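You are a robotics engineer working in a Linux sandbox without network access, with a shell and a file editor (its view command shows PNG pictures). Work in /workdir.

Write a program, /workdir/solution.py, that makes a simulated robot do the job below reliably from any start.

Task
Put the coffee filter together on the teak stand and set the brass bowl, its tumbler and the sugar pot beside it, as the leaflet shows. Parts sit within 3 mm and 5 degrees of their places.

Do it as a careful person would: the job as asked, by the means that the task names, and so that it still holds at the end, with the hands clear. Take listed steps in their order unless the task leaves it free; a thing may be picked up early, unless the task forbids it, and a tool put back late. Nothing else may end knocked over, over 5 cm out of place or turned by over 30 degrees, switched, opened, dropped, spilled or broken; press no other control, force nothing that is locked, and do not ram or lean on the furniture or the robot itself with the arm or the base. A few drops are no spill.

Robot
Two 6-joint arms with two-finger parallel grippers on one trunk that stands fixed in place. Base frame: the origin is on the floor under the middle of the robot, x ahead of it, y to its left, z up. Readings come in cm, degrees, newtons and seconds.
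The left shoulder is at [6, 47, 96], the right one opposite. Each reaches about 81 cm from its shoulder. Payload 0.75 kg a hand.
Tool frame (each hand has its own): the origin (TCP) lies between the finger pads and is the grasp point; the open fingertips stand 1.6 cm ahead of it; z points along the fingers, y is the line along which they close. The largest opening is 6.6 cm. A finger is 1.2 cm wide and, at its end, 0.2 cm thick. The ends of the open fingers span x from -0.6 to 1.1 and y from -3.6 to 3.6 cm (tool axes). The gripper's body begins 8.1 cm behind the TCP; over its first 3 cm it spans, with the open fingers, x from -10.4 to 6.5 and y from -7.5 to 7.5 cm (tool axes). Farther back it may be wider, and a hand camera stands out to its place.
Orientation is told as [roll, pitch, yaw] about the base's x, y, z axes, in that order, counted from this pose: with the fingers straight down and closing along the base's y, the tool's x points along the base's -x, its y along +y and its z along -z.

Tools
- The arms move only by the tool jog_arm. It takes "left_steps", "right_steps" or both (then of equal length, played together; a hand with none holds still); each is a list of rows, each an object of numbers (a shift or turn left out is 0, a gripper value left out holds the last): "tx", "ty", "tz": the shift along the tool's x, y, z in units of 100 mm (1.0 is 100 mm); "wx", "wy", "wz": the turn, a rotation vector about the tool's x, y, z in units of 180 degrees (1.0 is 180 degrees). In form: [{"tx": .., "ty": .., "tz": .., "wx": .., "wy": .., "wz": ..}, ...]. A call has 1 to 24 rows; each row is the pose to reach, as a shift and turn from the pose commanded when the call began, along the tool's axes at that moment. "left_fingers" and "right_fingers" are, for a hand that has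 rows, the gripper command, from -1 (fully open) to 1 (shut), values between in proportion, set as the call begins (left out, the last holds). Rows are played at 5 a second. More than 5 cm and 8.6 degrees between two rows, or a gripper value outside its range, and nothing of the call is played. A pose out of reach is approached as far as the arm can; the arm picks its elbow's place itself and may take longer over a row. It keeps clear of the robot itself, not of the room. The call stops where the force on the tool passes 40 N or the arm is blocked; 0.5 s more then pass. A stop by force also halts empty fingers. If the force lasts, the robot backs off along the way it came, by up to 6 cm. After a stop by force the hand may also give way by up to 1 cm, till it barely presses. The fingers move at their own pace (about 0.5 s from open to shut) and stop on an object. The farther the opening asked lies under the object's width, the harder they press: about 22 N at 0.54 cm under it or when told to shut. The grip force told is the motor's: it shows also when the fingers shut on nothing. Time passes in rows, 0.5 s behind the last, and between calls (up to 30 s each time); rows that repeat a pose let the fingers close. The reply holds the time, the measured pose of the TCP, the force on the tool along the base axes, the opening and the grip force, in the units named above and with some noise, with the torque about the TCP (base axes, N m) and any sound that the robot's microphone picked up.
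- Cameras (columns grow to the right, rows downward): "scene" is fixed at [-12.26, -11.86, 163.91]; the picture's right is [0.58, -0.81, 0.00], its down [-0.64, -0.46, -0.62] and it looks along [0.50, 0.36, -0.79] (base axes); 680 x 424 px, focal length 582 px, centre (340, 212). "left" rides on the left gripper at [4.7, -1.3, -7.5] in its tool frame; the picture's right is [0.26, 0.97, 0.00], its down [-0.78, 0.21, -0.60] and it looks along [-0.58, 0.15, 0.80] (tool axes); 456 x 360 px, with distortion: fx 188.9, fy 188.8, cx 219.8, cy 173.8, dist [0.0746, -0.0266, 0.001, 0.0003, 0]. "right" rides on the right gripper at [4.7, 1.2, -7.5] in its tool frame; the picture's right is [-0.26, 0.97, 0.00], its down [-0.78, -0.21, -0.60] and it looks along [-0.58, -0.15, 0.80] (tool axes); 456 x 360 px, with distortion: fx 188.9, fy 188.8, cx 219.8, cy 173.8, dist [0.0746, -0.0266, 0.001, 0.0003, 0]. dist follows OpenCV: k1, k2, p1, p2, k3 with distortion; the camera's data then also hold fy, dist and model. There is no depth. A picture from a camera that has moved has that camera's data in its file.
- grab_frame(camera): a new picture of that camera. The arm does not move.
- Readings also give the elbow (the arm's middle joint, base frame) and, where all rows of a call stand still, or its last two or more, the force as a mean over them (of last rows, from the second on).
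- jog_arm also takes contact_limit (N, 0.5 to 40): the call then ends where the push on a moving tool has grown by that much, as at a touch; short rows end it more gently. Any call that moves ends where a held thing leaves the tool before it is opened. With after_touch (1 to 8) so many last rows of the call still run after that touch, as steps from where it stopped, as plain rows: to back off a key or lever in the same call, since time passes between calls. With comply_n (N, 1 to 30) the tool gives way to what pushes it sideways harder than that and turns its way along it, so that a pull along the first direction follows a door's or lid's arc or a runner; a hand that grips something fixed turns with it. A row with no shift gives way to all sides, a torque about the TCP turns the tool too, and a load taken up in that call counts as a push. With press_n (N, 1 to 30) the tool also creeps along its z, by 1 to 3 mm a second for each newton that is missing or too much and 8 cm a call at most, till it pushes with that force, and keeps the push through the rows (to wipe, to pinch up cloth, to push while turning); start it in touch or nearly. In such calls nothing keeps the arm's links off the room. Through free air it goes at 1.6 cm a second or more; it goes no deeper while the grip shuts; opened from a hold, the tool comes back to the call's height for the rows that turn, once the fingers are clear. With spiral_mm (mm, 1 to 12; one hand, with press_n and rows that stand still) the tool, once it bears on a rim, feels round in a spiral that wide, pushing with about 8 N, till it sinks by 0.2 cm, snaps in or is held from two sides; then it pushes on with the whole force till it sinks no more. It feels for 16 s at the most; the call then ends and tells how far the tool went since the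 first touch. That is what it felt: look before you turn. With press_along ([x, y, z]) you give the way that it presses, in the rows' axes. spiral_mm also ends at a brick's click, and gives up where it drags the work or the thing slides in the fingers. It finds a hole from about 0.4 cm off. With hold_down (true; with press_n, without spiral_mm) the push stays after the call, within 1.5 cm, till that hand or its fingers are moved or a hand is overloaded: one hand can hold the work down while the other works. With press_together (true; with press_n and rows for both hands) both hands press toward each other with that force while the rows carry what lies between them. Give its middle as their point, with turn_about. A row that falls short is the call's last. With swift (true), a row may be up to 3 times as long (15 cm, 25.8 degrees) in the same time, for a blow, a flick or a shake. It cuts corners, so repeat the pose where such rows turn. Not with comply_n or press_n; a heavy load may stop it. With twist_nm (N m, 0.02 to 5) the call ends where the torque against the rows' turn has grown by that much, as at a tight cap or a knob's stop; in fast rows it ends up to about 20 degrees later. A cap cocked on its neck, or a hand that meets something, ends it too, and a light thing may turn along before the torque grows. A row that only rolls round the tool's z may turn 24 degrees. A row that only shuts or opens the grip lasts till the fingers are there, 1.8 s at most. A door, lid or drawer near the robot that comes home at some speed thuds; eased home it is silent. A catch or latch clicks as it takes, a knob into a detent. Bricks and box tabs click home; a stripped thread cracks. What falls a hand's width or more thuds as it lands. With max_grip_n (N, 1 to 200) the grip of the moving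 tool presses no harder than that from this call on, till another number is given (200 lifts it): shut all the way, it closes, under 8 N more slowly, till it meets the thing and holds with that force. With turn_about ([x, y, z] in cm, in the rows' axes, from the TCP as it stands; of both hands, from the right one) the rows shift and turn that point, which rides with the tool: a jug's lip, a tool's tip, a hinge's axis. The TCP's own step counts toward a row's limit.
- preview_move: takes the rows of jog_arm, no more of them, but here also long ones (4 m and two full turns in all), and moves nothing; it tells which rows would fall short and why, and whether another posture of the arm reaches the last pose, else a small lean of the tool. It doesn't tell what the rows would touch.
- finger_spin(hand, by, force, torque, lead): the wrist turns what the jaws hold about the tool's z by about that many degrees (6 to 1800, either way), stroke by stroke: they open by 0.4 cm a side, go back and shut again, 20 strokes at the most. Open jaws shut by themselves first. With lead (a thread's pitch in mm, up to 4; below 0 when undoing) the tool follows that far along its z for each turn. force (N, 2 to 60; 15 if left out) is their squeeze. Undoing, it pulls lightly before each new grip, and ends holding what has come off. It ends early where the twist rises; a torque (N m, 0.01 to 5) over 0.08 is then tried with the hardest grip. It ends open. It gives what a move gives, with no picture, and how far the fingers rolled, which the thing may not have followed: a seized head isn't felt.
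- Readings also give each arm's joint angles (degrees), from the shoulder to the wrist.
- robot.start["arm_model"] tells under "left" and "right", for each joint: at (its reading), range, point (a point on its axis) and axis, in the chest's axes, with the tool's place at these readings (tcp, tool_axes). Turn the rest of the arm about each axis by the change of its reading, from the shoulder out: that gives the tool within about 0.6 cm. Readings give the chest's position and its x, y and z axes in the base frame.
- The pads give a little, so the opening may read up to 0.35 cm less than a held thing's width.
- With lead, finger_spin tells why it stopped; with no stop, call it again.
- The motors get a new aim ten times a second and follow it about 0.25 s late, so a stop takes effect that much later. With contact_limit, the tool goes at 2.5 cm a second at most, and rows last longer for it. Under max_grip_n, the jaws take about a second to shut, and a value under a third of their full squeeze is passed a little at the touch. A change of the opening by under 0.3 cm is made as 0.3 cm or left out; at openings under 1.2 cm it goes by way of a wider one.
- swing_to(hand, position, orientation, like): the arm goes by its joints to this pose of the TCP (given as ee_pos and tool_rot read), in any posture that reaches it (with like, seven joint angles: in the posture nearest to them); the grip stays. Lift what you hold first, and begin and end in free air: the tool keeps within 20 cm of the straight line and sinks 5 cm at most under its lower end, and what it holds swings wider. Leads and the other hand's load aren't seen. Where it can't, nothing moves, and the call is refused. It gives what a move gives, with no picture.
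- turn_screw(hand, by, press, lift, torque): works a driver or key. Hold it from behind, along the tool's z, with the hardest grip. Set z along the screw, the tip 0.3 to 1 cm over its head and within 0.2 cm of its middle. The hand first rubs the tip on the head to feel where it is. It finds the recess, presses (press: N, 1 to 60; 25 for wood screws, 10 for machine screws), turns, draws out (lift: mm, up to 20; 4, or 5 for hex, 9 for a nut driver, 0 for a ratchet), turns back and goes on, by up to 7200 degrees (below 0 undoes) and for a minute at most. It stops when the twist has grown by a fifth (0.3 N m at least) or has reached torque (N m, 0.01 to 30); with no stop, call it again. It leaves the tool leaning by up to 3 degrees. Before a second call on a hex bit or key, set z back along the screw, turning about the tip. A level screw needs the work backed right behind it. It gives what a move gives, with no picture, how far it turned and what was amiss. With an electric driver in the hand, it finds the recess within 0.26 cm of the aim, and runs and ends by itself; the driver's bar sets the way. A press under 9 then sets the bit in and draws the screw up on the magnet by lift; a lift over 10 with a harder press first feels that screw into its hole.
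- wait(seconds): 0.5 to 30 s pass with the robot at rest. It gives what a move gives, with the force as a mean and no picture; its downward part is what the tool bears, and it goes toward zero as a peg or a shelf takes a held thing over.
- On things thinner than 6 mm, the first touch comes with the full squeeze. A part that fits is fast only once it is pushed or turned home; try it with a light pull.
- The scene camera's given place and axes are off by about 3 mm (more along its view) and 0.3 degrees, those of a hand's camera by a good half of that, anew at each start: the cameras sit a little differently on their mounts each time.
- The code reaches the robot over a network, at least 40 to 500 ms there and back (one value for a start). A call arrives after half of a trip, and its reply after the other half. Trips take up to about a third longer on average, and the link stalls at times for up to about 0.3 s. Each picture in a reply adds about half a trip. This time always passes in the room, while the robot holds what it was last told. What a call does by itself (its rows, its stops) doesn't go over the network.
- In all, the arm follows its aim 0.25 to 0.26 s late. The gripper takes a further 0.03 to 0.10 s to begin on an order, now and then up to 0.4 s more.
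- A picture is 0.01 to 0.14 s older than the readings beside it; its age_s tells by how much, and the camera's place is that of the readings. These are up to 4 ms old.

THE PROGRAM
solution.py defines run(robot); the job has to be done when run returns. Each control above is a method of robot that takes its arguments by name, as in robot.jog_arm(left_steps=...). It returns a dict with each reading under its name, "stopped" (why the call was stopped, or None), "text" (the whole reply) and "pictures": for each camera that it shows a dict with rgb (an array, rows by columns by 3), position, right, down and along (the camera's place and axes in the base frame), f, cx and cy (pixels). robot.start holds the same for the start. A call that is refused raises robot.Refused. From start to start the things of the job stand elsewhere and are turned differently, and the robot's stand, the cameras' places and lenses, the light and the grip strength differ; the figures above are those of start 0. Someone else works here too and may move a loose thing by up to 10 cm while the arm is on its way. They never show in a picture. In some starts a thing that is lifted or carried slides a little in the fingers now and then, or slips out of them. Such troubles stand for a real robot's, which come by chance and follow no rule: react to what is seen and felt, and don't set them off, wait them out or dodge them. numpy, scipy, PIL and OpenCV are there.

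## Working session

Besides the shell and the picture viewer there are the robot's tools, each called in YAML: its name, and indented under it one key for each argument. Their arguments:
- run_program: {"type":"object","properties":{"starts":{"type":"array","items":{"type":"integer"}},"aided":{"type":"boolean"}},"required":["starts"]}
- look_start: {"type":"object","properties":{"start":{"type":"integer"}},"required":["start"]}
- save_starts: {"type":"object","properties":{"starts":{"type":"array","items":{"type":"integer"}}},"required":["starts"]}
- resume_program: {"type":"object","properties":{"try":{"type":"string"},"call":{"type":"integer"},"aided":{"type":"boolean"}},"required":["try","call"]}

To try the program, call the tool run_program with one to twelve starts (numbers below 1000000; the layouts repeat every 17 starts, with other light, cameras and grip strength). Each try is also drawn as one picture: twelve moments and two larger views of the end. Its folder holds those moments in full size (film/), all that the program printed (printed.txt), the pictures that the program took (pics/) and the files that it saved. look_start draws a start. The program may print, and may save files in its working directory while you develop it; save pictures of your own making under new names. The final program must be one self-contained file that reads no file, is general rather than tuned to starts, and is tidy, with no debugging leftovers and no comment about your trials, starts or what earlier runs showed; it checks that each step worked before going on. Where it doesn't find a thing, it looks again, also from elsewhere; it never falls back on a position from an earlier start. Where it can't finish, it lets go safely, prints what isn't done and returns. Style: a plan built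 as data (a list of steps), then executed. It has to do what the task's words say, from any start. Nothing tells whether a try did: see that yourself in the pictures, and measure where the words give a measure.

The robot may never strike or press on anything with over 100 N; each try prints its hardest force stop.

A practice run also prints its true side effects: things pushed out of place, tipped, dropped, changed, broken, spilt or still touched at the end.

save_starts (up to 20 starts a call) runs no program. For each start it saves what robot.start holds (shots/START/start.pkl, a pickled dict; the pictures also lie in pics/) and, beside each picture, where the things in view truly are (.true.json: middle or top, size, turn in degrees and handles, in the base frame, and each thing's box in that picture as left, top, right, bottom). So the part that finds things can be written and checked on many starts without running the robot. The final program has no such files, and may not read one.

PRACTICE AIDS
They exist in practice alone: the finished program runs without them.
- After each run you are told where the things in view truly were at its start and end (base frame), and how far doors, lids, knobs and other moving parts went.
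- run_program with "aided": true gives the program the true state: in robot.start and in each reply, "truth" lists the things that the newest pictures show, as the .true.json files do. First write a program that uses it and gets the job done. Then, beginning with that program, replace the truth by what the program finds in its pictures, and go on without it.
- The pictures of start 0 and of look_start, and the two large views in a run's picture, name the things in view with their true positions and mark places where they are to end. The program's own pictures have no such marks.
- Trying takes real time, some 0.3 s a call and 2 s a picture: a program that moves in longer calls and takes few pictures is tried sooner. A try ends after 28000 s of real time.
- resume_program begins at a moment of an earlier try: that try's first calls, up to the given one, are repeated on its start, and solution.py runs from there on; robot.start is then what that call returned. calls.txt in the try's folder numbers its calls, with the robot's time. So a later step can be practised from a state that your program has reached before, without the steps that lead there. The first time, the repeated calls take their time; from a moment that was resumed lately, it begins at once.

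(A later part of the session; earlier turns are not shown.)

View /workdir/pics/rp.png

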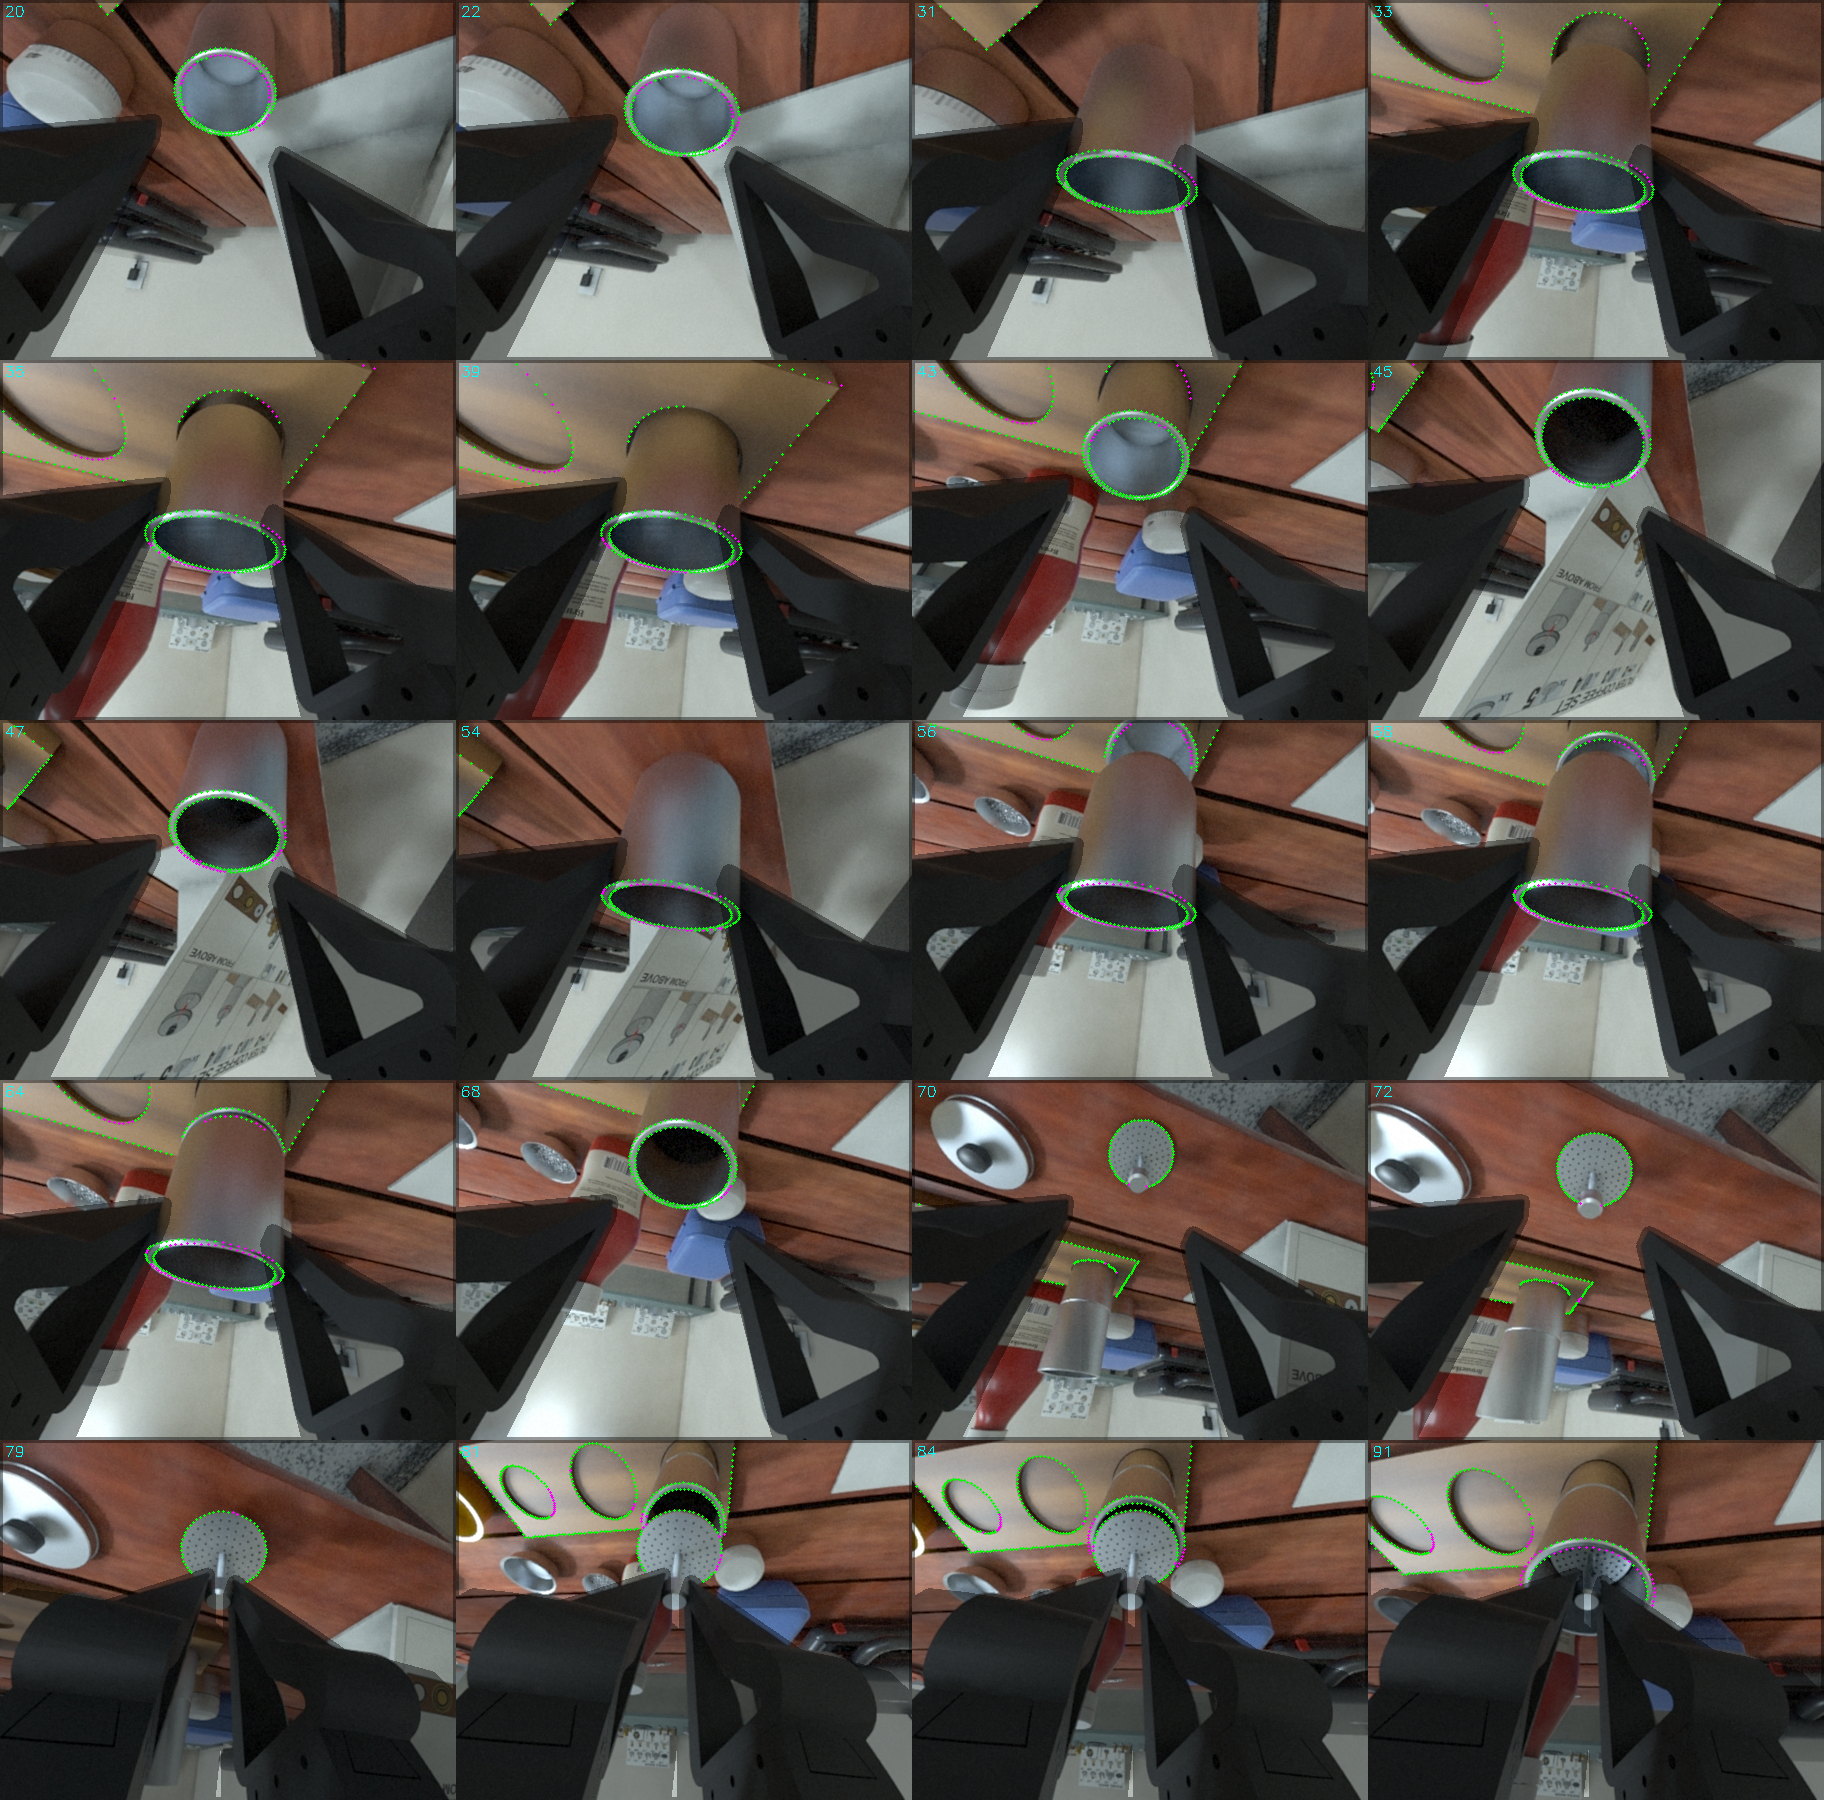

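```bash
cd /workdir && wc -l src/*.py dev/*.py dev/*.sh && cat src/1_geometry.py src/2_things.py src/3_vision.py
```

```text
   92 src/1_geometry.py
  117 src/2_things.py
  164 src/3_vision.py
   88 src/4_search.py
  189 src/5_arm.py
  126 src/6_planning.py
  159 src/7_workplace.py
  133 src/8_job.py
   20 dev/a5.py
   19 dev/a6.py
   64 dev/base.py
   16 dev/c1.py
   31 dev/e1.py
   14 dev/e2.py
   18 dev/e3.py
   25 dev/e4.py
   14 dev/e5.py
   29 dev/f1.py
   48 dev/f2.py
   13 dev/g1.py
   38 dev/g2.py
   27 dev/h1.py
   36 dev/lib.py
   22 dev/logger.py
    7 dev/m7.py
   15 dev/m8.py
   11 dev/mont.py
   26 dev/rp.py
   13 dev/t1.py
    6 dev/t2.py
   32 dev/t3.py
   10 dev/t4.py
    8 dev/t5.py
   16 dev/t6.py
   73 dev/vis0.py
   15 dev/z1.py
    2 dev/build.sh
 1736 total
"""Put the coffee filter together on its stand and set bowl, tumbler and sugar pot beside it.

The stand is the reference for everything: each picture of it tells where the camera, and so
the soft arm, truly is.  Parts are found by colour and outline, measured by fitting their edges,
measured again in the hand, and lowered into their seats in small corrected moves.
Lengths are in cm, angles in degrees, places in the base frame.
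"""
import itertools
from collections import namedtuple

import cv2
import numpy as np
from scipy.linalg import block_diag
from scipy.ndimage import gaussian_filter1d
from scipy.spatial.transform import Rotation

TABLE = 76.0
WIDE_OPEN = 6.6
HOVER = 5.5
UP = np.array([0.0, 0.0, 1.0])
FINGERS_DOWN = np.diag([-1.0, 1.0, -1.0])


class Trouble(Exception):
    """Something did not work out; the step may be tried again."""


# ---------------------------------------------------------------------------------- geometry

def turn(degrees):
    """Rotation matrices of rotation vectors."""
    flat = Rotation.from_rotvec(np.radians(degrees).reshape(-1, 3))
    return flat.as_matrix().reshape(np.shape(degrees) + (3,))


def angles(rotation):
    """Rotation vectors of rotation matrices."""
    flat = Rotation.from_matrix(rotation.reshape(-1, 3, 3))
    return np.degrees(flat.as_rotvec()).reshape(rotation.shape[:-1])


def frame(place, rotation=np.eye(3)):
    matrix = np.zeros(np.broadcast_shapes(np.shape(place)[:-1], rotation.shape[:-2]) + (4, 4))
    matrix[..., :3, :3], matrix[..., :3, 3], matrix[..., 3, 3] = rotation, place, 1
    return matrix


def nudge(step):
    """The frame of a shift and a rotation vector."""
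    return frame(step[..., :3], turn(step[..., 3:6]))


def step_of(matrix):
    return np.concatenate([matrix[..., :3, 3], angles(matrix[..., :3, :3])], -1)


def inverse(matrix):
    return np.linalg.inv(matrix)


def carry(matrix, points):
    """Points of a frame, told in the frame around it."""
    return points @ np.swapaxes(matrix[..., :3, :3], -1, -2) + matrix[..., None, :3, 3]


def tool_frame(pose):
    """The frame of [x, y, z, roll, pitch, yaw], as the robot counts these."""
    pose = np.asarray(pose, float)
    flat = Rotation.from_euler('xyz', pose[..., 3:].reshape(-1, 3), degrees=True)
    return frame(pose[..., :3], flat.as_matrix().reshape(pose.shape[:-1] + (3, 3)) @ FINGERS_DOWN)


def tool_pose(matrix):
    rotation = Rotation.from_matrix(matrix[:3, :3] @ FINGERS_DOWN)
    return np.r_[matrix[:3, 3], rotation.as_euler('xyz', degrees=True)]


def length(vectors):
    return np.linalg.norm(vectors, axis=-1)


def tilt_of(matrix):
    return np.degrees(np.arccos(np.clip(matrix[2, 2], -1, 1)))


def ring(radius, z, count=72, centre=(0, 0)):
    """A closed anticlockwise polygon."""
    angle = np.linspace(0, 2 * np.pi, count + 1)
    return np.c_[centre[0] + radius * np.cos(angle), centre[1] + radius * np.sin(angle),
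                 np.full(count + 1, z)]


# ------------------------------------------------------------------------------------ things
# A shape tells its edges as seen from an eye: pairs of a polyline and a sign, which is 1 where
# the side to the left of the line is the brighter one, -1 where it is darker, 0 if unknown.

class Stand:
    name = 'teak stand'
    half_depth, half_width, height = 5.0, 14.0, 1.8
    recess_depth = 0.6
    recesses = {'left recess': (9.5, 3.05), 'middle recess': (0.0, 3.55),
                'right recess': (-9.5, 2.75)}
    discs = np.zeros((0, 2))

    def edges(self, eye):
        corners = np.array([[-1, -1, 1], [1, -1, 1], [1, 1, 1], [-1, 1, 1]]) * [
            self.half_depth, self.half_width, self.height]
        lines = [(ring(radius, self.height, 60, (0, y)), -1)
                 for y, radius in self.recesses.values()]
        for start, end in zip(corners, np.roll(corners, -1, 0)):
            line = np.linspace(start, end, int(2.2 * length(end - start)))
            outward = np.cross(end - start, UP) / length(end - start)
            rays = eye - line
            face = self.height * (rays @ outward) / length(rays) ** 2
            if face.mean() < 0.002 or face.mean() > 0.018:
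                lines.append((line, 1))
        return lines


class Part:
    """A turned part, and how it is gripped.

    `profile` lists (radius, height) and `rings` (radius, height, sign).  It is held by its
    outside, knob or wall, which is `width` wide, at `grip_height` and so far ahead of the TCP.
    """

    def __init__(self, name, colour, profile, rings, hold, width, grip_height, grip_ahead=0.0,
                 taper=0.0):
        self.name, self.colour, self.rings = name, colour, rings
        self.hold, self.width, self.taper = hold, width, taper
        self.grip_height, self.grip_ahead = grip_height, grip_ahead
        self.sure = 0.6 if len(rings) > 1 else 0.7 if name == 'lid' else 0.8
        self.gape, self.slack = min(width + 2.0, WIDE_OPEN), min(width + 1.0, WIDE_OPEN)
        profile = np.array(profile, float)
        self.radius, self.height = profile.max(0)
        self.discs = np.vstack([np.linspace(a, b, 2 + int(b[1] - a[1]))
                                for a, b in zip(profile, profile[1:])])

    def edges(self, eye):
        return [(ring(radius, z, int(12 + 22 * radius)), sign) for radius, z, sign in self.rings]


class Fingers:
    """The two fingers at an opening, in the tool's frame."""
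    discs = np.zeros((0, 2))
    outline = np.array([[[1.85, 2.2, -3.4], [0.8, 0.15, 1.6]],
                        [[0.8, 0.02, 1.6], [-0.2, 0.02, 1.6]],
                        [[-0.2, 0.03, 1.6], [-1.1, 0.12, -5.4]]])
    blade = np.array([[x, y, z] for x, z, thick in ((0.8, 1.6, 0.2), (-0.2, 1.6, 0.2),
                                                    (2.15, -5, 2.9), (-1.25, -5.8, 2.9))
                      for y in (0, thick)])
    root = np.array([[x, y, z] for y in (0, 2.9) for x, z in (
        (2.3, -4.4), (2.9, -5.2), (2.9, -6.2), (-1.3, -5.8), (-1.3, -8.5), (2, -8))])

    def __init__(self, opening):
        self.opening = opening

    def on_side(self, points, side):
        return (points + [0, self.opening / 2, 0]) * [1, side, 1]

    def edges(self, eye):
        return [(np.linspace(*self.on_side(edge, side), count)[2:-1], -side) for side in (-1, 1)
                for edge, count in zip(self.outline, (30, 12, 30))]

    def hulls(self):
        return [self.on_side(hull, side) for side in (-1, 1) for hull in (self.blade, self.root)]


class Body:
    """A shape at a place that is known to within a spread of shifts and turns."""

    def __init__(self, shape, pose, spread=0.0):
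        self.shape, self.pose, self.spread = shape, pose, np.zeros(6) + spread

    @property
    def place(self):
        return self.pose[:3, 3]


STAND = Stand()
LOWER_POT = Part('lower pot', 'steel', [(2.9, 0), (2.9, 6.0)],
                 [(2.9, 6.0, 1), (2.6, 6.0, -1)], 'outside', 5.8, 4.6)
UPPER_POT = Part('upper pot', 'dark', [(2.5, 0), (2.5, 0.8), (2.9, 0.81), (2.9, 7.2)],
                 [(2.9, 7.2, 1), (2.6, 7.2, -1)], 'outside', 5.8, 5.8)
PLUNGER = Part('plunger', 'steel',
               [(2.45, 0), (2.45, 0.15), (0.2, 0.16), (0.2, 2.8), (0.6, 2.81), (0.6, 3.95)],
               [(2.45, 0.15, 1)], 'knob', 1.2, 3.4, grip_ahead=0.5)
LID = Part('lid', 'steel', [(3.15, 0), (3.15, 1.2), (0.85, 1.6), (0.85, 2.7)],
           [(3.15, 1.2, 1)], 'knob', 1.7, 2.2, grip_ahead=1.1)
BOWL = Part('brass bowl', 'brass', [(3.35, 0), (3.95, 3.8), (4.4, 3.81), (4.4, 4.0)],
            [(4.4, 4.0, 1), (3.8, 4.0, -1)], 'wall', 0.6, 3.9, grip_ahead=-0.3, taper=8)
TUMBLER = Part('brass tumbler', 'brass', [(2.05, 0), (2.8, 7.2), (3.2, 7.21), (3.2, 7.4)],
               [(3.2, 7.4, 1), (2.65, 7.4, -1)], 'wall', 0.55, 7.3, grip_ahead=-0.3, taper=5)
SUGAR_POT = Part('sugar pot', 'white', [(2.6, 0), (2.6, 4.2)],
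                 [(2.6, 4.2, 1)], 'outside', 5.2, 3.1)

# Each step sets a part into a recess or onto another part: its foot ends `level` above the table
# or the foot of that other part, and is guided by its seat for the last `depth` of the way down.
Step = namedtuple('Step', 'part seat level depth')
PLAN = [Step(LOWER_POT, 'left recess', 1.2, 0.6),
        Step(UPPER_POT, LOWER_POT, 5.2, 0.8),
        Step(PLUNGER, UPPER_POT, 3.0, 4.2),
        Step(LID, UPPER_POT, 6.2, 1.0),
        Step(BOWL, 'middle recess', 1.2, 0.6),
        Step(TUMBLER, BOWL, 0.3, 0.0),
        Step(SUGAR_POT, 'right recess', 1.2, 0.6)]
PARTS = [step.part for step in PLAN]


# ------------------------------------------------------------------------------------ vision

class Picture:
    """A picture with its lens; `pose` is the best knowledge of where it was taken from."""

    def __init__(self, data):
        self.rgb = data['rgb'].astype(np.float32)
        self.tone = cv2.GaussianBlur(np.sqrt(self.rgb + 4), (0, 0), 0.6)
        axes = np.array([data['right'], data['down'], data['along']]).T
        self.pose = frame(data['position'], Rotation.from_matrix(axes).as_matrix())
        self.focal = np.array([data['f'], data.get('fy', data['f'])])
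        self.centre = np.array([data['cx'], data['cy']])
        self.distortion = data.get('dist', np.zeros(5))
        self.clear = np.zeros(self.rgb.shape[:2], np.float32)
        self.clear[3:-3, 3:-3] = 1

    def pixels(self, points):
        """Where points of the camera's frame show."""
        k1, k2, p1, p2 = self.distortion[:4]
        x, y = np.moveaxis(points[..., :2] / np.maximum(points[..., 2:], 0.05), -1, 0)
        r2 = np.minimum(x * x + y * y, 2.6)
        gain = 1 + k1 * r2 + k2 * r2 * r2
        x, y = np.clip(x, -9, 9), np.clip(y, -9, 9)
        return self.centre + self.focal * np.stack(
            [x * gain + 2 * p1 * x * y + p2 * (r2 + 2 * x * x),
             y * gain + 2 * p2 * x * y + p1 * (r2 + 2 * y * y)], -1)

    def hide(self, corners):
        """Marks a convex solid, given in the camera's frame, as blocking the view."""
        lines = np.linspace(corners[:, None], corners[None], 8).reshape(-1, 3)
        lines = lines[lines[:, 2] > 0.3]
        hull = cv2.convexHull(self.pixels(lines).round().astype(np.int32))
        cv2.fillConvexPoly(self.clear, hull, 0)
        cv2.polylines(self.clear, [hull], True, 0, 7)


def sample(image, pixels, mode=cv2.INTER_LINEAR):
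    return cv2.remap(image, pixels.astype(np.float32), None, mode)


def covered(points, eye, shape, margin):
    """Which points the shape hides from the eye, all in the shape's frame."""
    radius, z = shape.discs.T
    rise = eye[2] - points[:, 2:]
    share = (z - points[:, 2:]) / np.where(np.abs(rise) < 1e-6, 1e-6, rise)
    crossing = points[:, None, :2] + share[..., None] * (eye - points)[:, None, :2]
    return ((share > 0.002) & (share < 1) & (length(crossing) < radius + margin)).any(1)


class EdgeFit:
    """Moves shapes until their edges lie on those of a picture.

    `views` maps a stack of parameter vectors to each shape's frame as the camera sees it.
    Shapes in `unmasked` lie between the open fingers, so that those don't hide them.
    """

    def __init__(self, picture, shapes, views, blockers=(), unmasked=()):
        self.picture, self.shapes, self.views = picture, shapes, views
        self.blockers, self.unmasked = list(blockers), unmasked

    def linearise(self, values, root):
        """Lists the visible edge points and how each moves across its edge with the values."""
        stack = self.views(np.vstack([values, values + 1e-3 * root.T]))
        solids = [(shape, views[0]) for shape, views in zip(self.shapes, stack)] + self.blockers
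        rows = []
        for index, (shape, views) in enumerate(zip(self.shapes, stack)):
            lines = shape.edges(inverse(views[0])[:3, 3])
            points = np.vstack([line[:-1] for line, _ in lines])
            ahead = np.vstack([line[:-1] + 0.01 * np.diff(line, axis=0) for line, _ in lines])
            signs = np.concatenate([np.full(len(line) - 1, sign) for line, sign in lines])
            seen = carry(views, points)
            pixels = self.picture.pixels(seen)
            along = self.picture.pixels(carry(views[0], ahead)) - pixels[0]
            normals = along[:, ::-1] * [1, -1] / (length(along)[:, None] + 1e-12)
            free = shape in self.unmasked
            shown = (seen[0, :, 2] > 0.5 * length(seen[0])) & self.open_at(pixels[:1], free)[0]
            for other, view in solids:
                back = inverse(view)
                shown &= ~covered(carry(back, seen[0]), back[:3, 3], other,
                                  -0.03 if other is shape else 0.2)
            slopes = ((pixels[1:] - pixels[0]) * normals).sum(-1).T / 1e-3
            rows.append([column[shown] for column in (
                pixels[0], normals, slopes, signs, np.full(len(signs), free),
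                np.full(len(signs), index))])
        self.at, self.normals, self.slopes, self.signs, self.free, self.owner = (
            np.concatenate(column) for column in zip(*rows))

    def open_at(self, pixels, free):
        inside = (np.abs(pixels - np.array(self.picture.clear.shape[::-1]) / 2)
                  < np.array(self.picture.clear.shape[::-1]) / 2 - 3).all(-1)
        return (sample(self.picture.clear, pixels, cv2.INTER_NEAREST) > 0) | (inside & free)

    def contrast(self, reach):
        """The edge strength at half-pixel offsets across each edge point."""
        offsets = np.arange(-reach - 0.75, reach + 0.76, 0.5)
        across = self.at[:, None] + offsets[:, None] * self.normals[:, None]
        sideways = 1.2 * self.normals[:, None, ::-1] * [1, -1]
        tone = sum(sample(self.picture.tone, across + k * sideways, cv2.INTER_CUBIC)
                   for k in (-1, 0, 1))
        slope = (tone[:, 3:] - tone[:, :-3]) / 4.5
        usable = self.open_at((across[:, 3:] + across[:, :-3]) / 2, self.free[:, None])
        usable &= self.signs[:, None] * slope[..., 1] >= 0
        return offsets[:-3] + 0.75, length(slope) * usable

    def search(self, reach, scale, start):
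        """Samples ever narrower clouds of changes for the one with the most edge under it."""
        offsets, strength = self.contrast(reach)
        strength = strength / (strength + 0.5)
        _, weights, axes = np.linalg.svd(self.slopes, full_matrices=False)
        axes = axes[weights > 0.3 * np.sqrt(len(self.at))]
        slopes, rows = self.slopes @ axes.T, np.arange(len(self.at))
        mean, cloud = np.zeros(len(axes)), np.eye(len(axes)) * scale ** 2
        random = np.random.default_rng(0)
        for _ in range(8 if len(axes) else 0):
            blur = np.sqrt(np.median(((slopes @ cloud) * slopes).sum(1)))
            smooth = gaussian_filter1d(strength, max(0.5, 0.5 * blur), axis=1)
            trials = random.multivariate_normal(mean, cloud, 2000)
            columns = np.clip(((trials @ slopes.T - offsets[0]) * 2).round(), 0, len(offsets) - 1)
            scores = smooth[rows, columns.astype(int)].sum(1)
            best = trials[np.argsort(0.3 * length(start + trials @ axes) ** 2 - scores)[:60]]
            mean, cloud = best.mean(0), 1.3 * np.atleast_2d(np.cov(best.T))
        return mean @ axes

    def refine(self, reach, start):
        """A robust least-squares step towards the nearest edges."""
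        offsets, strength = self.contrast(reach + 0.5)
        rows, last = np.arange(len(strength)), len(offsets) - 2
        peak = np.clip((strength * np.exp(-0.5 * (offsets / reach) ** 2)).argmax(1), 1, last)
        for _ in range(2):
            before, here, after = (strength[rows, peak + k] for k in (-1, 0, 1))
            peak = np.clip(peak + (after > here) - (before > here), 1, last)
        before, here, after = (strength[rows, peak + k] for k in (-1, 0, 1))
        trust = (here >= np.maximum(np.maximum(before, after), 0.15)) * here / (here + 0.4)
        found = offsets[peak] + 0.25 * (before - after) / np.minimum(before - 2 * here + after, -1e-6)
        change = np.zeros(len(start))
        for _ in range(5):
            self.misses = found - self.slopes @ change
            weights = trust * np.clip(1 - (self.misses / reach) ** 2, 0, 1) ** 2 / 0.7 ** 2
            self.information = self.slopes.T @ (weights[:, None] * self.slopes) + np.eye(len(start))
            change = np.linalg.solve(self.information, self.slopes.T @ (weights * found) - start)
        self.support = trust * (np.abs(self.misses) < 1)
        return change

    def solve(self, values, covariance):
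        """The best values and their covariance; `match` then tells how well each shape fits."""
        variances, axes = np.linalg.eigh(covariance)
        root = (axes * np.sqrt(np.abs(variances)))[:, variances > 1e-10]
        moved, self.match = np.zeros(root.shape[1]), np.zeros(len(self.shapes))
        self.count = np.zeros(len(self.shapes), int)
        for stage, size in (('search', 1), ('search', 0.3), ('refine', 2.5), ('refine', 2),
                            ('refine', 1.5), ('refine', 1.5)):
            self.linearise(values + root @ moved, root)
            if len(self.at) < 12:
                return values, covariance
            reach = 3 * size * np.percentile(length(self.slopes), 90)
            if stage == 'refine':
                moved += self.refine(size, moved)
            elif reach > 3:
                moved += self.search(int(min(reach, 45)) + 2, size, moved)
        self.count = np.bincount(self.owner, minlength=len(self.shapes))
        self.match = np.bincount(self.owner, self.support, len(self.shapes)) / (self.count + 5)
        return values + root @ moved, root @ np.linalg.solve(self.information, root.T)
```

```bash
cd /workdir && cat src/4_search.py src/5_arm.py
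```

```text
def ramp(values, low, high):
    return np.clip((values - low) / (high - low), 0, 1)


class TopView:
    """A picture laid flat on a level plane over the table, with its colours told apart."""
    per_cm = 3
    grid = np.moveaxis(np.mgrid[12:80:1 / per_cm, -50:62:1 / per_cm], 0, -1)

    def __init__(self, picture, height):
        self.picture = picture
        points = np.dstack([self.grid, np.full(self.grid.shape[:2], TABLE + height)])
        seen = carry(inverse(picture.pose), points)
        self.pixels = picture.pixels(seen).astype(np.float32)
        self.known = (sample(picture.clear, self.pixels, cv2.INTER_NEAREST)
                      * (seen[..., 2] > 0.5 * length(seen))).astype(np.float32)
        rgb = sample(cv2.GaussianBlur(picture.rgb, (0, 0), 0.7), self.pixels)
        red, green, blue = np.moveaxis(rgb, -1, 0)
        warmth = (red - blue) / (np.maximum(red, blue) + 3)
        hue = (green - blue) / np.maximum(red - blue, 2)
        wood = (warmth > 0.3) & (hue < 0.35) & (self.known > 0)
        light = green / (np.median(red[wood]) if wood.any() else 80)
        grey = ramp(np.abs(warmth + 0.07), 0.4, 0.25)
        self.colours = {
            'teak': ramp(warmth, 0.12, 0.25) * ramp(warmth, 0.85, 0.7)
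            * ramp(hue, 0.27, 0.38) * ramp(hue, 0.72, 0.6),
            'brass': ramp(warmth, 0.6, 0.78) * ramp(hue, 0.3, 0.42),
            'steel': grey * ramp(light, 0.2, 0.4),
            'dark': ramp(light, 0.4, 0.2) * ramp(warmth, 0.6, 0.4),
            'white': grey * ramp(light, 0.9, 1.5)}

    def offsets(self, reach):
        count = int(reach * self.per_cm)
        return np.mgrid[-count:count + 1, -count:count + 1] / self.per_cm

    def mean(self, values, region):
        """The mean over a region round every place; what isn't seen counts as zero."""
        return cv2.filter2D((values * self.known).astype(np.float32), -1,
                            (region / region.sum()).astype(np.float32),
                            borderType=cv2.BORDER_CONSTANT)

    def shifted(self, layer, offset):
        matrix = np.c_[np.eye(2), -offset[::-1] * self.per_cm]
        return cv2.warpAffine(layer, matrix, layer.shape[1::-1])

    def rim(self, radius):
        """How much brighter it is inside a circle round every place than outside, from -1 to 1."""
        tone, total = np.log(self.picture.rgb[..., 1] + 12), 0
        for direction in ring(1, 0, 24)[:-1, :2]:
            inner, outer = (sample(tone, self.shifted(self.pixels, direction * (radius + gap)))
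                            for gap in (-0.17, 0.17))
            total += np.tanh((inner - outer) / 0.25) * self.shifted(self.known, direction * radius)
        return total / 24


def stand_guesses(picture):
    """Poses of the stand that the teak colour suggests, the likeliest first."""
    view = TopView(picture, STAND.height)
    teak, (x, y) = view.colours['teak'], view.offsets(18)
    guesses = []
    for yaw in range(-90, 90, 5):
        cos, sin = np.cos(np.radians(yaw)), np.sin(np.radians(yaw))
        beyond = np.maximum(np.abs(cos * x + sin * y) - STAND.half_depth,
                            np.abs(cos * y - sin * x) - STAND.half_width)
        score = (view.mean(teak - 0.3, beyond < 0)
                 - view.mean(teak - 0.3, (beyond > 0.5) & (beyond < 3)))
        best = np.unravel_index(score.argmax(), score.shape)
        guesses.append((score[best], frame(np.r_[view.grid[best], TABLE], turn(UP * yaw))))
    return sorted(guesses, key=lambda guess: -guess[0])


def likeness(picture, part):
    """How much every place on the table looks like the part, and how much of it is in view."""
    radius, height, _ = part.rings[0]
    view = TopView(picture, height)
    distance = np.hypot(*view.offsets(radius + 2))
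    colour = view.colours[part.colour]
    score = np.mean([sign * view.rim(size) for size, _, sign in part.rings], 0)
    score += 0.6 * view.mean(colour - 0.5, distance < part.rings[-1][0] - 0.25)
    if part.colour != 'dark':
        score -= 0.3 * view.mean(colour, (distance > radius + 0.4) & (distance < radius + 1.2))
    if part is LID:
        knob = TopView(picture, part.height - 0.4)
        score += 0.4 * (knob.mean(knob.colours['dark'], distance < 0.7)
                        - 0.5 * knob.mean(1, distance < 0.7))
    return cv2.dilate(score.astype(np.float32), None), view.mean(1, distance < radius + 0.5)


# --------------------------------------------------------------------------------------- arm

class Arm:
    """One arm, with running estimates of how it errs and of how its joints stick."""
    JOINTS = [0, 1, 3, 4, 5, 6]
    BASE, OFFSET, FLEX, PLAY, MOUNT = (slice(k, k + 6) for k in range(0, 30, 6))
    ERROR_SPREAD = np.array([1.5, 1.5, 0.7, 0.15, 0.15, 0.5,
                             1, 1, 1, 2.5, 2.5, 2.5,
                             0, 0.15, 0.15, 0.5, 0.5, 0.5,
                             0.08, 0.08, 0.08, 0.12, 0.12, 0.12,
                             0.17, 0.17, 0.35, 0.2, 0.2, 0.2])
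    FRICTION = np.array([0.3, 0.55, 0.38, 0.25, 0.15, 0.25])

    def __init__(self, robot, side):
        self.robot, self.side, self.sign = robot, side, 1 if side == 'left' else -1
        start = robot.start
        model, chest = start['arm_model'][side], np.array(start['chest position'])
        self.home, self.limits, pivots, axes = (np.array(model[key], float)[self.JOINTS]
                                                for key in ('at', 'range', 'point', 'axis'))
        self.pivots, self.axes = pivots + chest, axes / length(axes)[:, None]
        self.shoulder = self.pivots[1]
        self.home_tool = frame(model['tcp'] + chest, Rotation.from_matrix(
            np.transpose(model['tool_axes'])).as_matrix())
        self.errors, self.covariance = np.zeros(30), np.diag(self.ERROR_SPREAD ** 2)
        self.lead = np.c_[np.zeros((6, 2)), self.FRICTION]
        self.lead_covariance = np.tile(np.diag([0.15, 0.1, 0.08]) ** 2, (6, 1, 1))
        self.read(start)
        self.mount = inverse(self.reading) @ Picture(start['pictures'][side]).pose
        self.parking = np.r_[self.shoulder + [19, -5 * self.sign, 14], 0, 0, 0]
        self.gate = np.r_[self.shoulder + [19, -20 * self.sign, 14], 0, 0, 0]
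        self.last_seen, self.aim, self.held = self.joints, None, None
        self.mount_known = self.anchored = False

    def read(self, reply):
        self.reading = tool_frame(np.r_[reply[self.side + '_ee_pos'], reply[self.side + '_tool_rot']])
        self.opening = reply[self.side + '_opening']
        coarse = np.array(reply[self.side + '_joint angles'])[self.JOINTS]
        self.joints = self.solve(self.reading, coarse, lambda joints: self.chain(joints)[0])[0]

    def chain(self, joints):
        """The tool's frame, and the joints' pivots and axes, as the motors tell them."""
        link, pivots, axes = frame(np.zeros(joints.shape[:-1] + (3,))), [], []
        for k, (pivot, axis) in enumerate(zip(self.pivots, self.axes)):
            pivots.append(link[..., :3, :3] @ pivot + link[..., :3, 3])
            axes.append(link[..., :3, :3] @ axis)
            rotation = turn((joints[..., k:k + 1] - self.home[k]) * axis)
            link = link @ frame(pivot - rotation @ pivot, rotation)
        return link @ self.home_tool, np.stack(pivots, -2), np.stack(axes, -2)

    def loads(self, joints):
        """Roughly the torque of gravity on each joint, in N m."""
        tool, pivots, axes = self.chain(joints)
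        masses = ((0.8, pivots[..., 1:3, :].mean(-2), 1), (0.9, pivots[..., 3, :], 3),
                  (0.8, carry(tool, np.array([[-1.8, 0, -11]]))[..., 0, :], 5))
        return sum(-0.1 * mass * np.cross(axes, place[..., None, :] - pivots)[..., 2]
                   * (np.arange(6) <= last) for mass, place, last in masses)

    def tool(self, joints=None, errors=None):
        """Where the tool truly is."""
        joints = self.joints if joints is None else joints
        errors = self.errors if errors is None else errors
        bent = (joints + errors[..., self.OFFSET] + errors[..., self.PLAY]
                + errors[..., self.FLEX] * self.loads(joints))
        base = frame(self.shoulder) @ nudge(errors[..., self.BASE]) @ frame(-self.shoulder)
        return base @ self.chain(bent)[0]

    def camera_on_tool(self, errors):
        return self.mount @ nudge(errors[..., self.MOUNT])

    def camera(self, errors):
        return self.tool(errors=errors) @ self.camera_on_tool(errors)

    def pose(self):
        """The true pose, with the yaw counted on so that it tells how the wrist is wound."""
        pose = tool_pose(self.tool())
        pose[5] += 360 * np.round((self.joints[5] - self.joints[0] - pose[5]) / 360)
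        return pose

    def solve(self, targets, joints, forward):
        """Joint angles that bring `forward` to the targets, and how far it stays off."""
        for _ in range(25):
            now = forward(joints)
            miss = np.concatenate([targets[..., :3, 3] - now[..., :3, 3], 20 * np.radians(
                angles(targets[..., :3, :3] @ np.swapaxes(now[..., :3, :3], -1, -2)))], -1)
            if np.abs(miss).max() < 1e-3:
                break
            _, pivots, axes = self.chain(joints)
            rates = np.concatenate([np.cross(axes, now[..., None, :3, 3] - pivots), 20 * axes], -1)
            step = np.degrees(np.linalg.solve(rates @ np.swapaxes(rates, -1, -2) + 0.1 * np.eye(6),
                                              rates @ miss[..., None])[..., 0])
            joints = joints + step * 20 / np.maximum(20, np.abs(step).max(-1, keepdims=True))
        return joints, length(miss)

    def joints_for(self, poses):
        """Joint angles for true poses, and the room left to the nearest joint limit."""
        targets = tool_frame(poses)
        wrist = targets[..., :3, 3] - 20 * targets[..., :3, 2] - self.shoulder
        waist = -np.degrees(np.arctan2(wrist[..., 1], wrist[..., 0]))
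        guess = np.stack(np.broadcast_arrays(waist, 20, 70, 0, 80, waist + poses[..., 5]), -1)
        joints, miss = self.solve(targets, guess, self.tool)
        room = np.minimum(joints - self.limits[:, 0], self.limits[:, 1] - joints).min(-1)
        room = np.min([room, joints[..., 4] - 15, joints[..., 2] - 20], 0)
        return joints, np.where(miss < 0.02, room, -90)

    def anchor(self, camera):
        """Takes the likeliest errors that put the camera at this frame as a first estimate."""
        errors, noise = self.errors, np.diag(np.repeat([0.2, 0.4], 3) ** 2)
        for _ in range(3):
            misses = step_of(inverse(camera) @ self.camera(np.vstack([errors, errors + 1e-3 * np.eye(30)])))
            slopes = (misses[1:] - misses[0]).T / 1e-3
            errors = self.errors + self.covariance @ slopes.T @ np.linalg.solve(
                slopes @ self.covariance @ slopes.T + noise, slopes @ (errors - self.errors) - misses[0])
        self.errors = errors

    def forget_play(self):
        """The play in the gears is taken up anew once the joints have moved."""
        keep = np.ones(30)
        keep[self.PLAY] = np.exp(-0.05 - np.abs(self.joints - self.last_seen).max() / 8)
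        self.errors, self.last_seen = self.errors * keep, self.joints
        self.covariance = (self.covariance * np.outer(keep, keep)
                           + np.diag((1 - keep ** 2) * self.ERROR_SPREAD ** 2))

    def take_over(self):
        """Commands the pose where the arm stands, so that later rows count from a known one."""
        pose = tool_pose(self.reading)
        like = np.insert(self.joints, 2, 0.0)
        self.aim = self.reading
        self.read(self.robot.swing_to(hand=self.side, position=pose[:3].tolist(),
                                      orientation=pose[3:].tolist(), like=like.tolist()))

    def play(self, aims, opening=None):
        """Plays commanded frames as rows."""
        for first in range(0, len(aims), 24):
            steps = step_of(inverse(self.aim) @ aims[first:first + 24]) / np.repeat([10, 180], 3)
            order = {self.side + '_steps': [dict(zip(('tx', 'ty', 'tz', 'wx', 'wy', 'wz'), row))
                                            for row in steps.tolist()]}
            if opening is not None:
                order[self.side + '_fingers'] = float(np.clip(1 - opening / 3.3, -1, 1))
            reply = self.robot.jog_arm(**order)
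            self.aim = aims[first:first + 24][-1]
            self.read(reply)
            if reply['stopped'] or 'out of reach' in reply['text']:
                self.take_over()
                raise Trouble(f"the {self.side} arm was stopped: {reply['stopped']}")

    def grip(self, opening):
        self.play(np.array([self.aim] * 4), opening)

    def move(self, *waypoints, pace=3.0, free=True, opening=None):
        """Follows straight lines through true poses, leading each joint by its sag and friction."""
        if self.aim is None:
            self.take_over()
        poses = spaced([self.pose(), *waypoints], pace)
        joints, room = self.joints_for(poses)
        if room.min() < 0.5:
            raise Trouble(f'the {self.side} arm does not reach')
        strides = np.diff(np.vstack([self.joints, joints]), axis=0)
        heading = np.clip(strides / 0.08, -1, 1)
        terms = np.stack([self.loads(joints), np.ones_like(joints), heading], -1)
        aims = joints + (terms * self.lead).sum(-1)
        before = self.joints
        self.play(self.chain(np.vstack([aims, aims[-1:]]))[0], opening)
        if free:
            self.learn_lead(terms[-1], aims[-1] - self.joints, np.abs(joints[-1] - before))

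    def learn_lead(self, terms, lead, travel):
        for k in np.flatnonzero(travel > 0.1):
            covariance = self.lead_covariance[k] + np.diag([0, 0.02, 0.01]) ** 2
            noise = 0.15 + 0.03 * min(travel.max(), 10)
            gain = covariance @ terms[k] / (terms[k] @ covariance @ terms[k] + noise ** 2)
            self.lead[k] += gain * np.clip(lead[k] - terms[k] @ self.lead[k], -0.8, 0.8)
            self.lead_covariance[k] = covariance - np.outer(gain, terms[k] @ covariance)


def spaced(waypoints, pace):
    """Poses along the waypoints, `pace` cm or twice as many degrees apart, easing in and out."""
    waypoints = np.array(waypoints, float)
    legs = np.diff(waypoints, axis=0)
    rows = np.maximum(length(legs[:, :3]), length(legs[:, 3:]) / 2) / pace
    poses = []
    for start, leg, count in zip(waypoints, legs, rows):
        ends = [0.2, 0.7] if count > 1.5 else []
        middle = np.linspace(0.7 * bool(ends), count - 0.7 * bool(ends),
                             1 + int(np.ceil(count - 1.4 * bool(ends))))[1:]
        shares = np.r_[ends, middle, [count - 0.2, count] if ends else []] / max(count, 1e-9)
        poses += [start + share * leg for share in (shares if len(shares) else [1])]
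    return np.array(poses)
```

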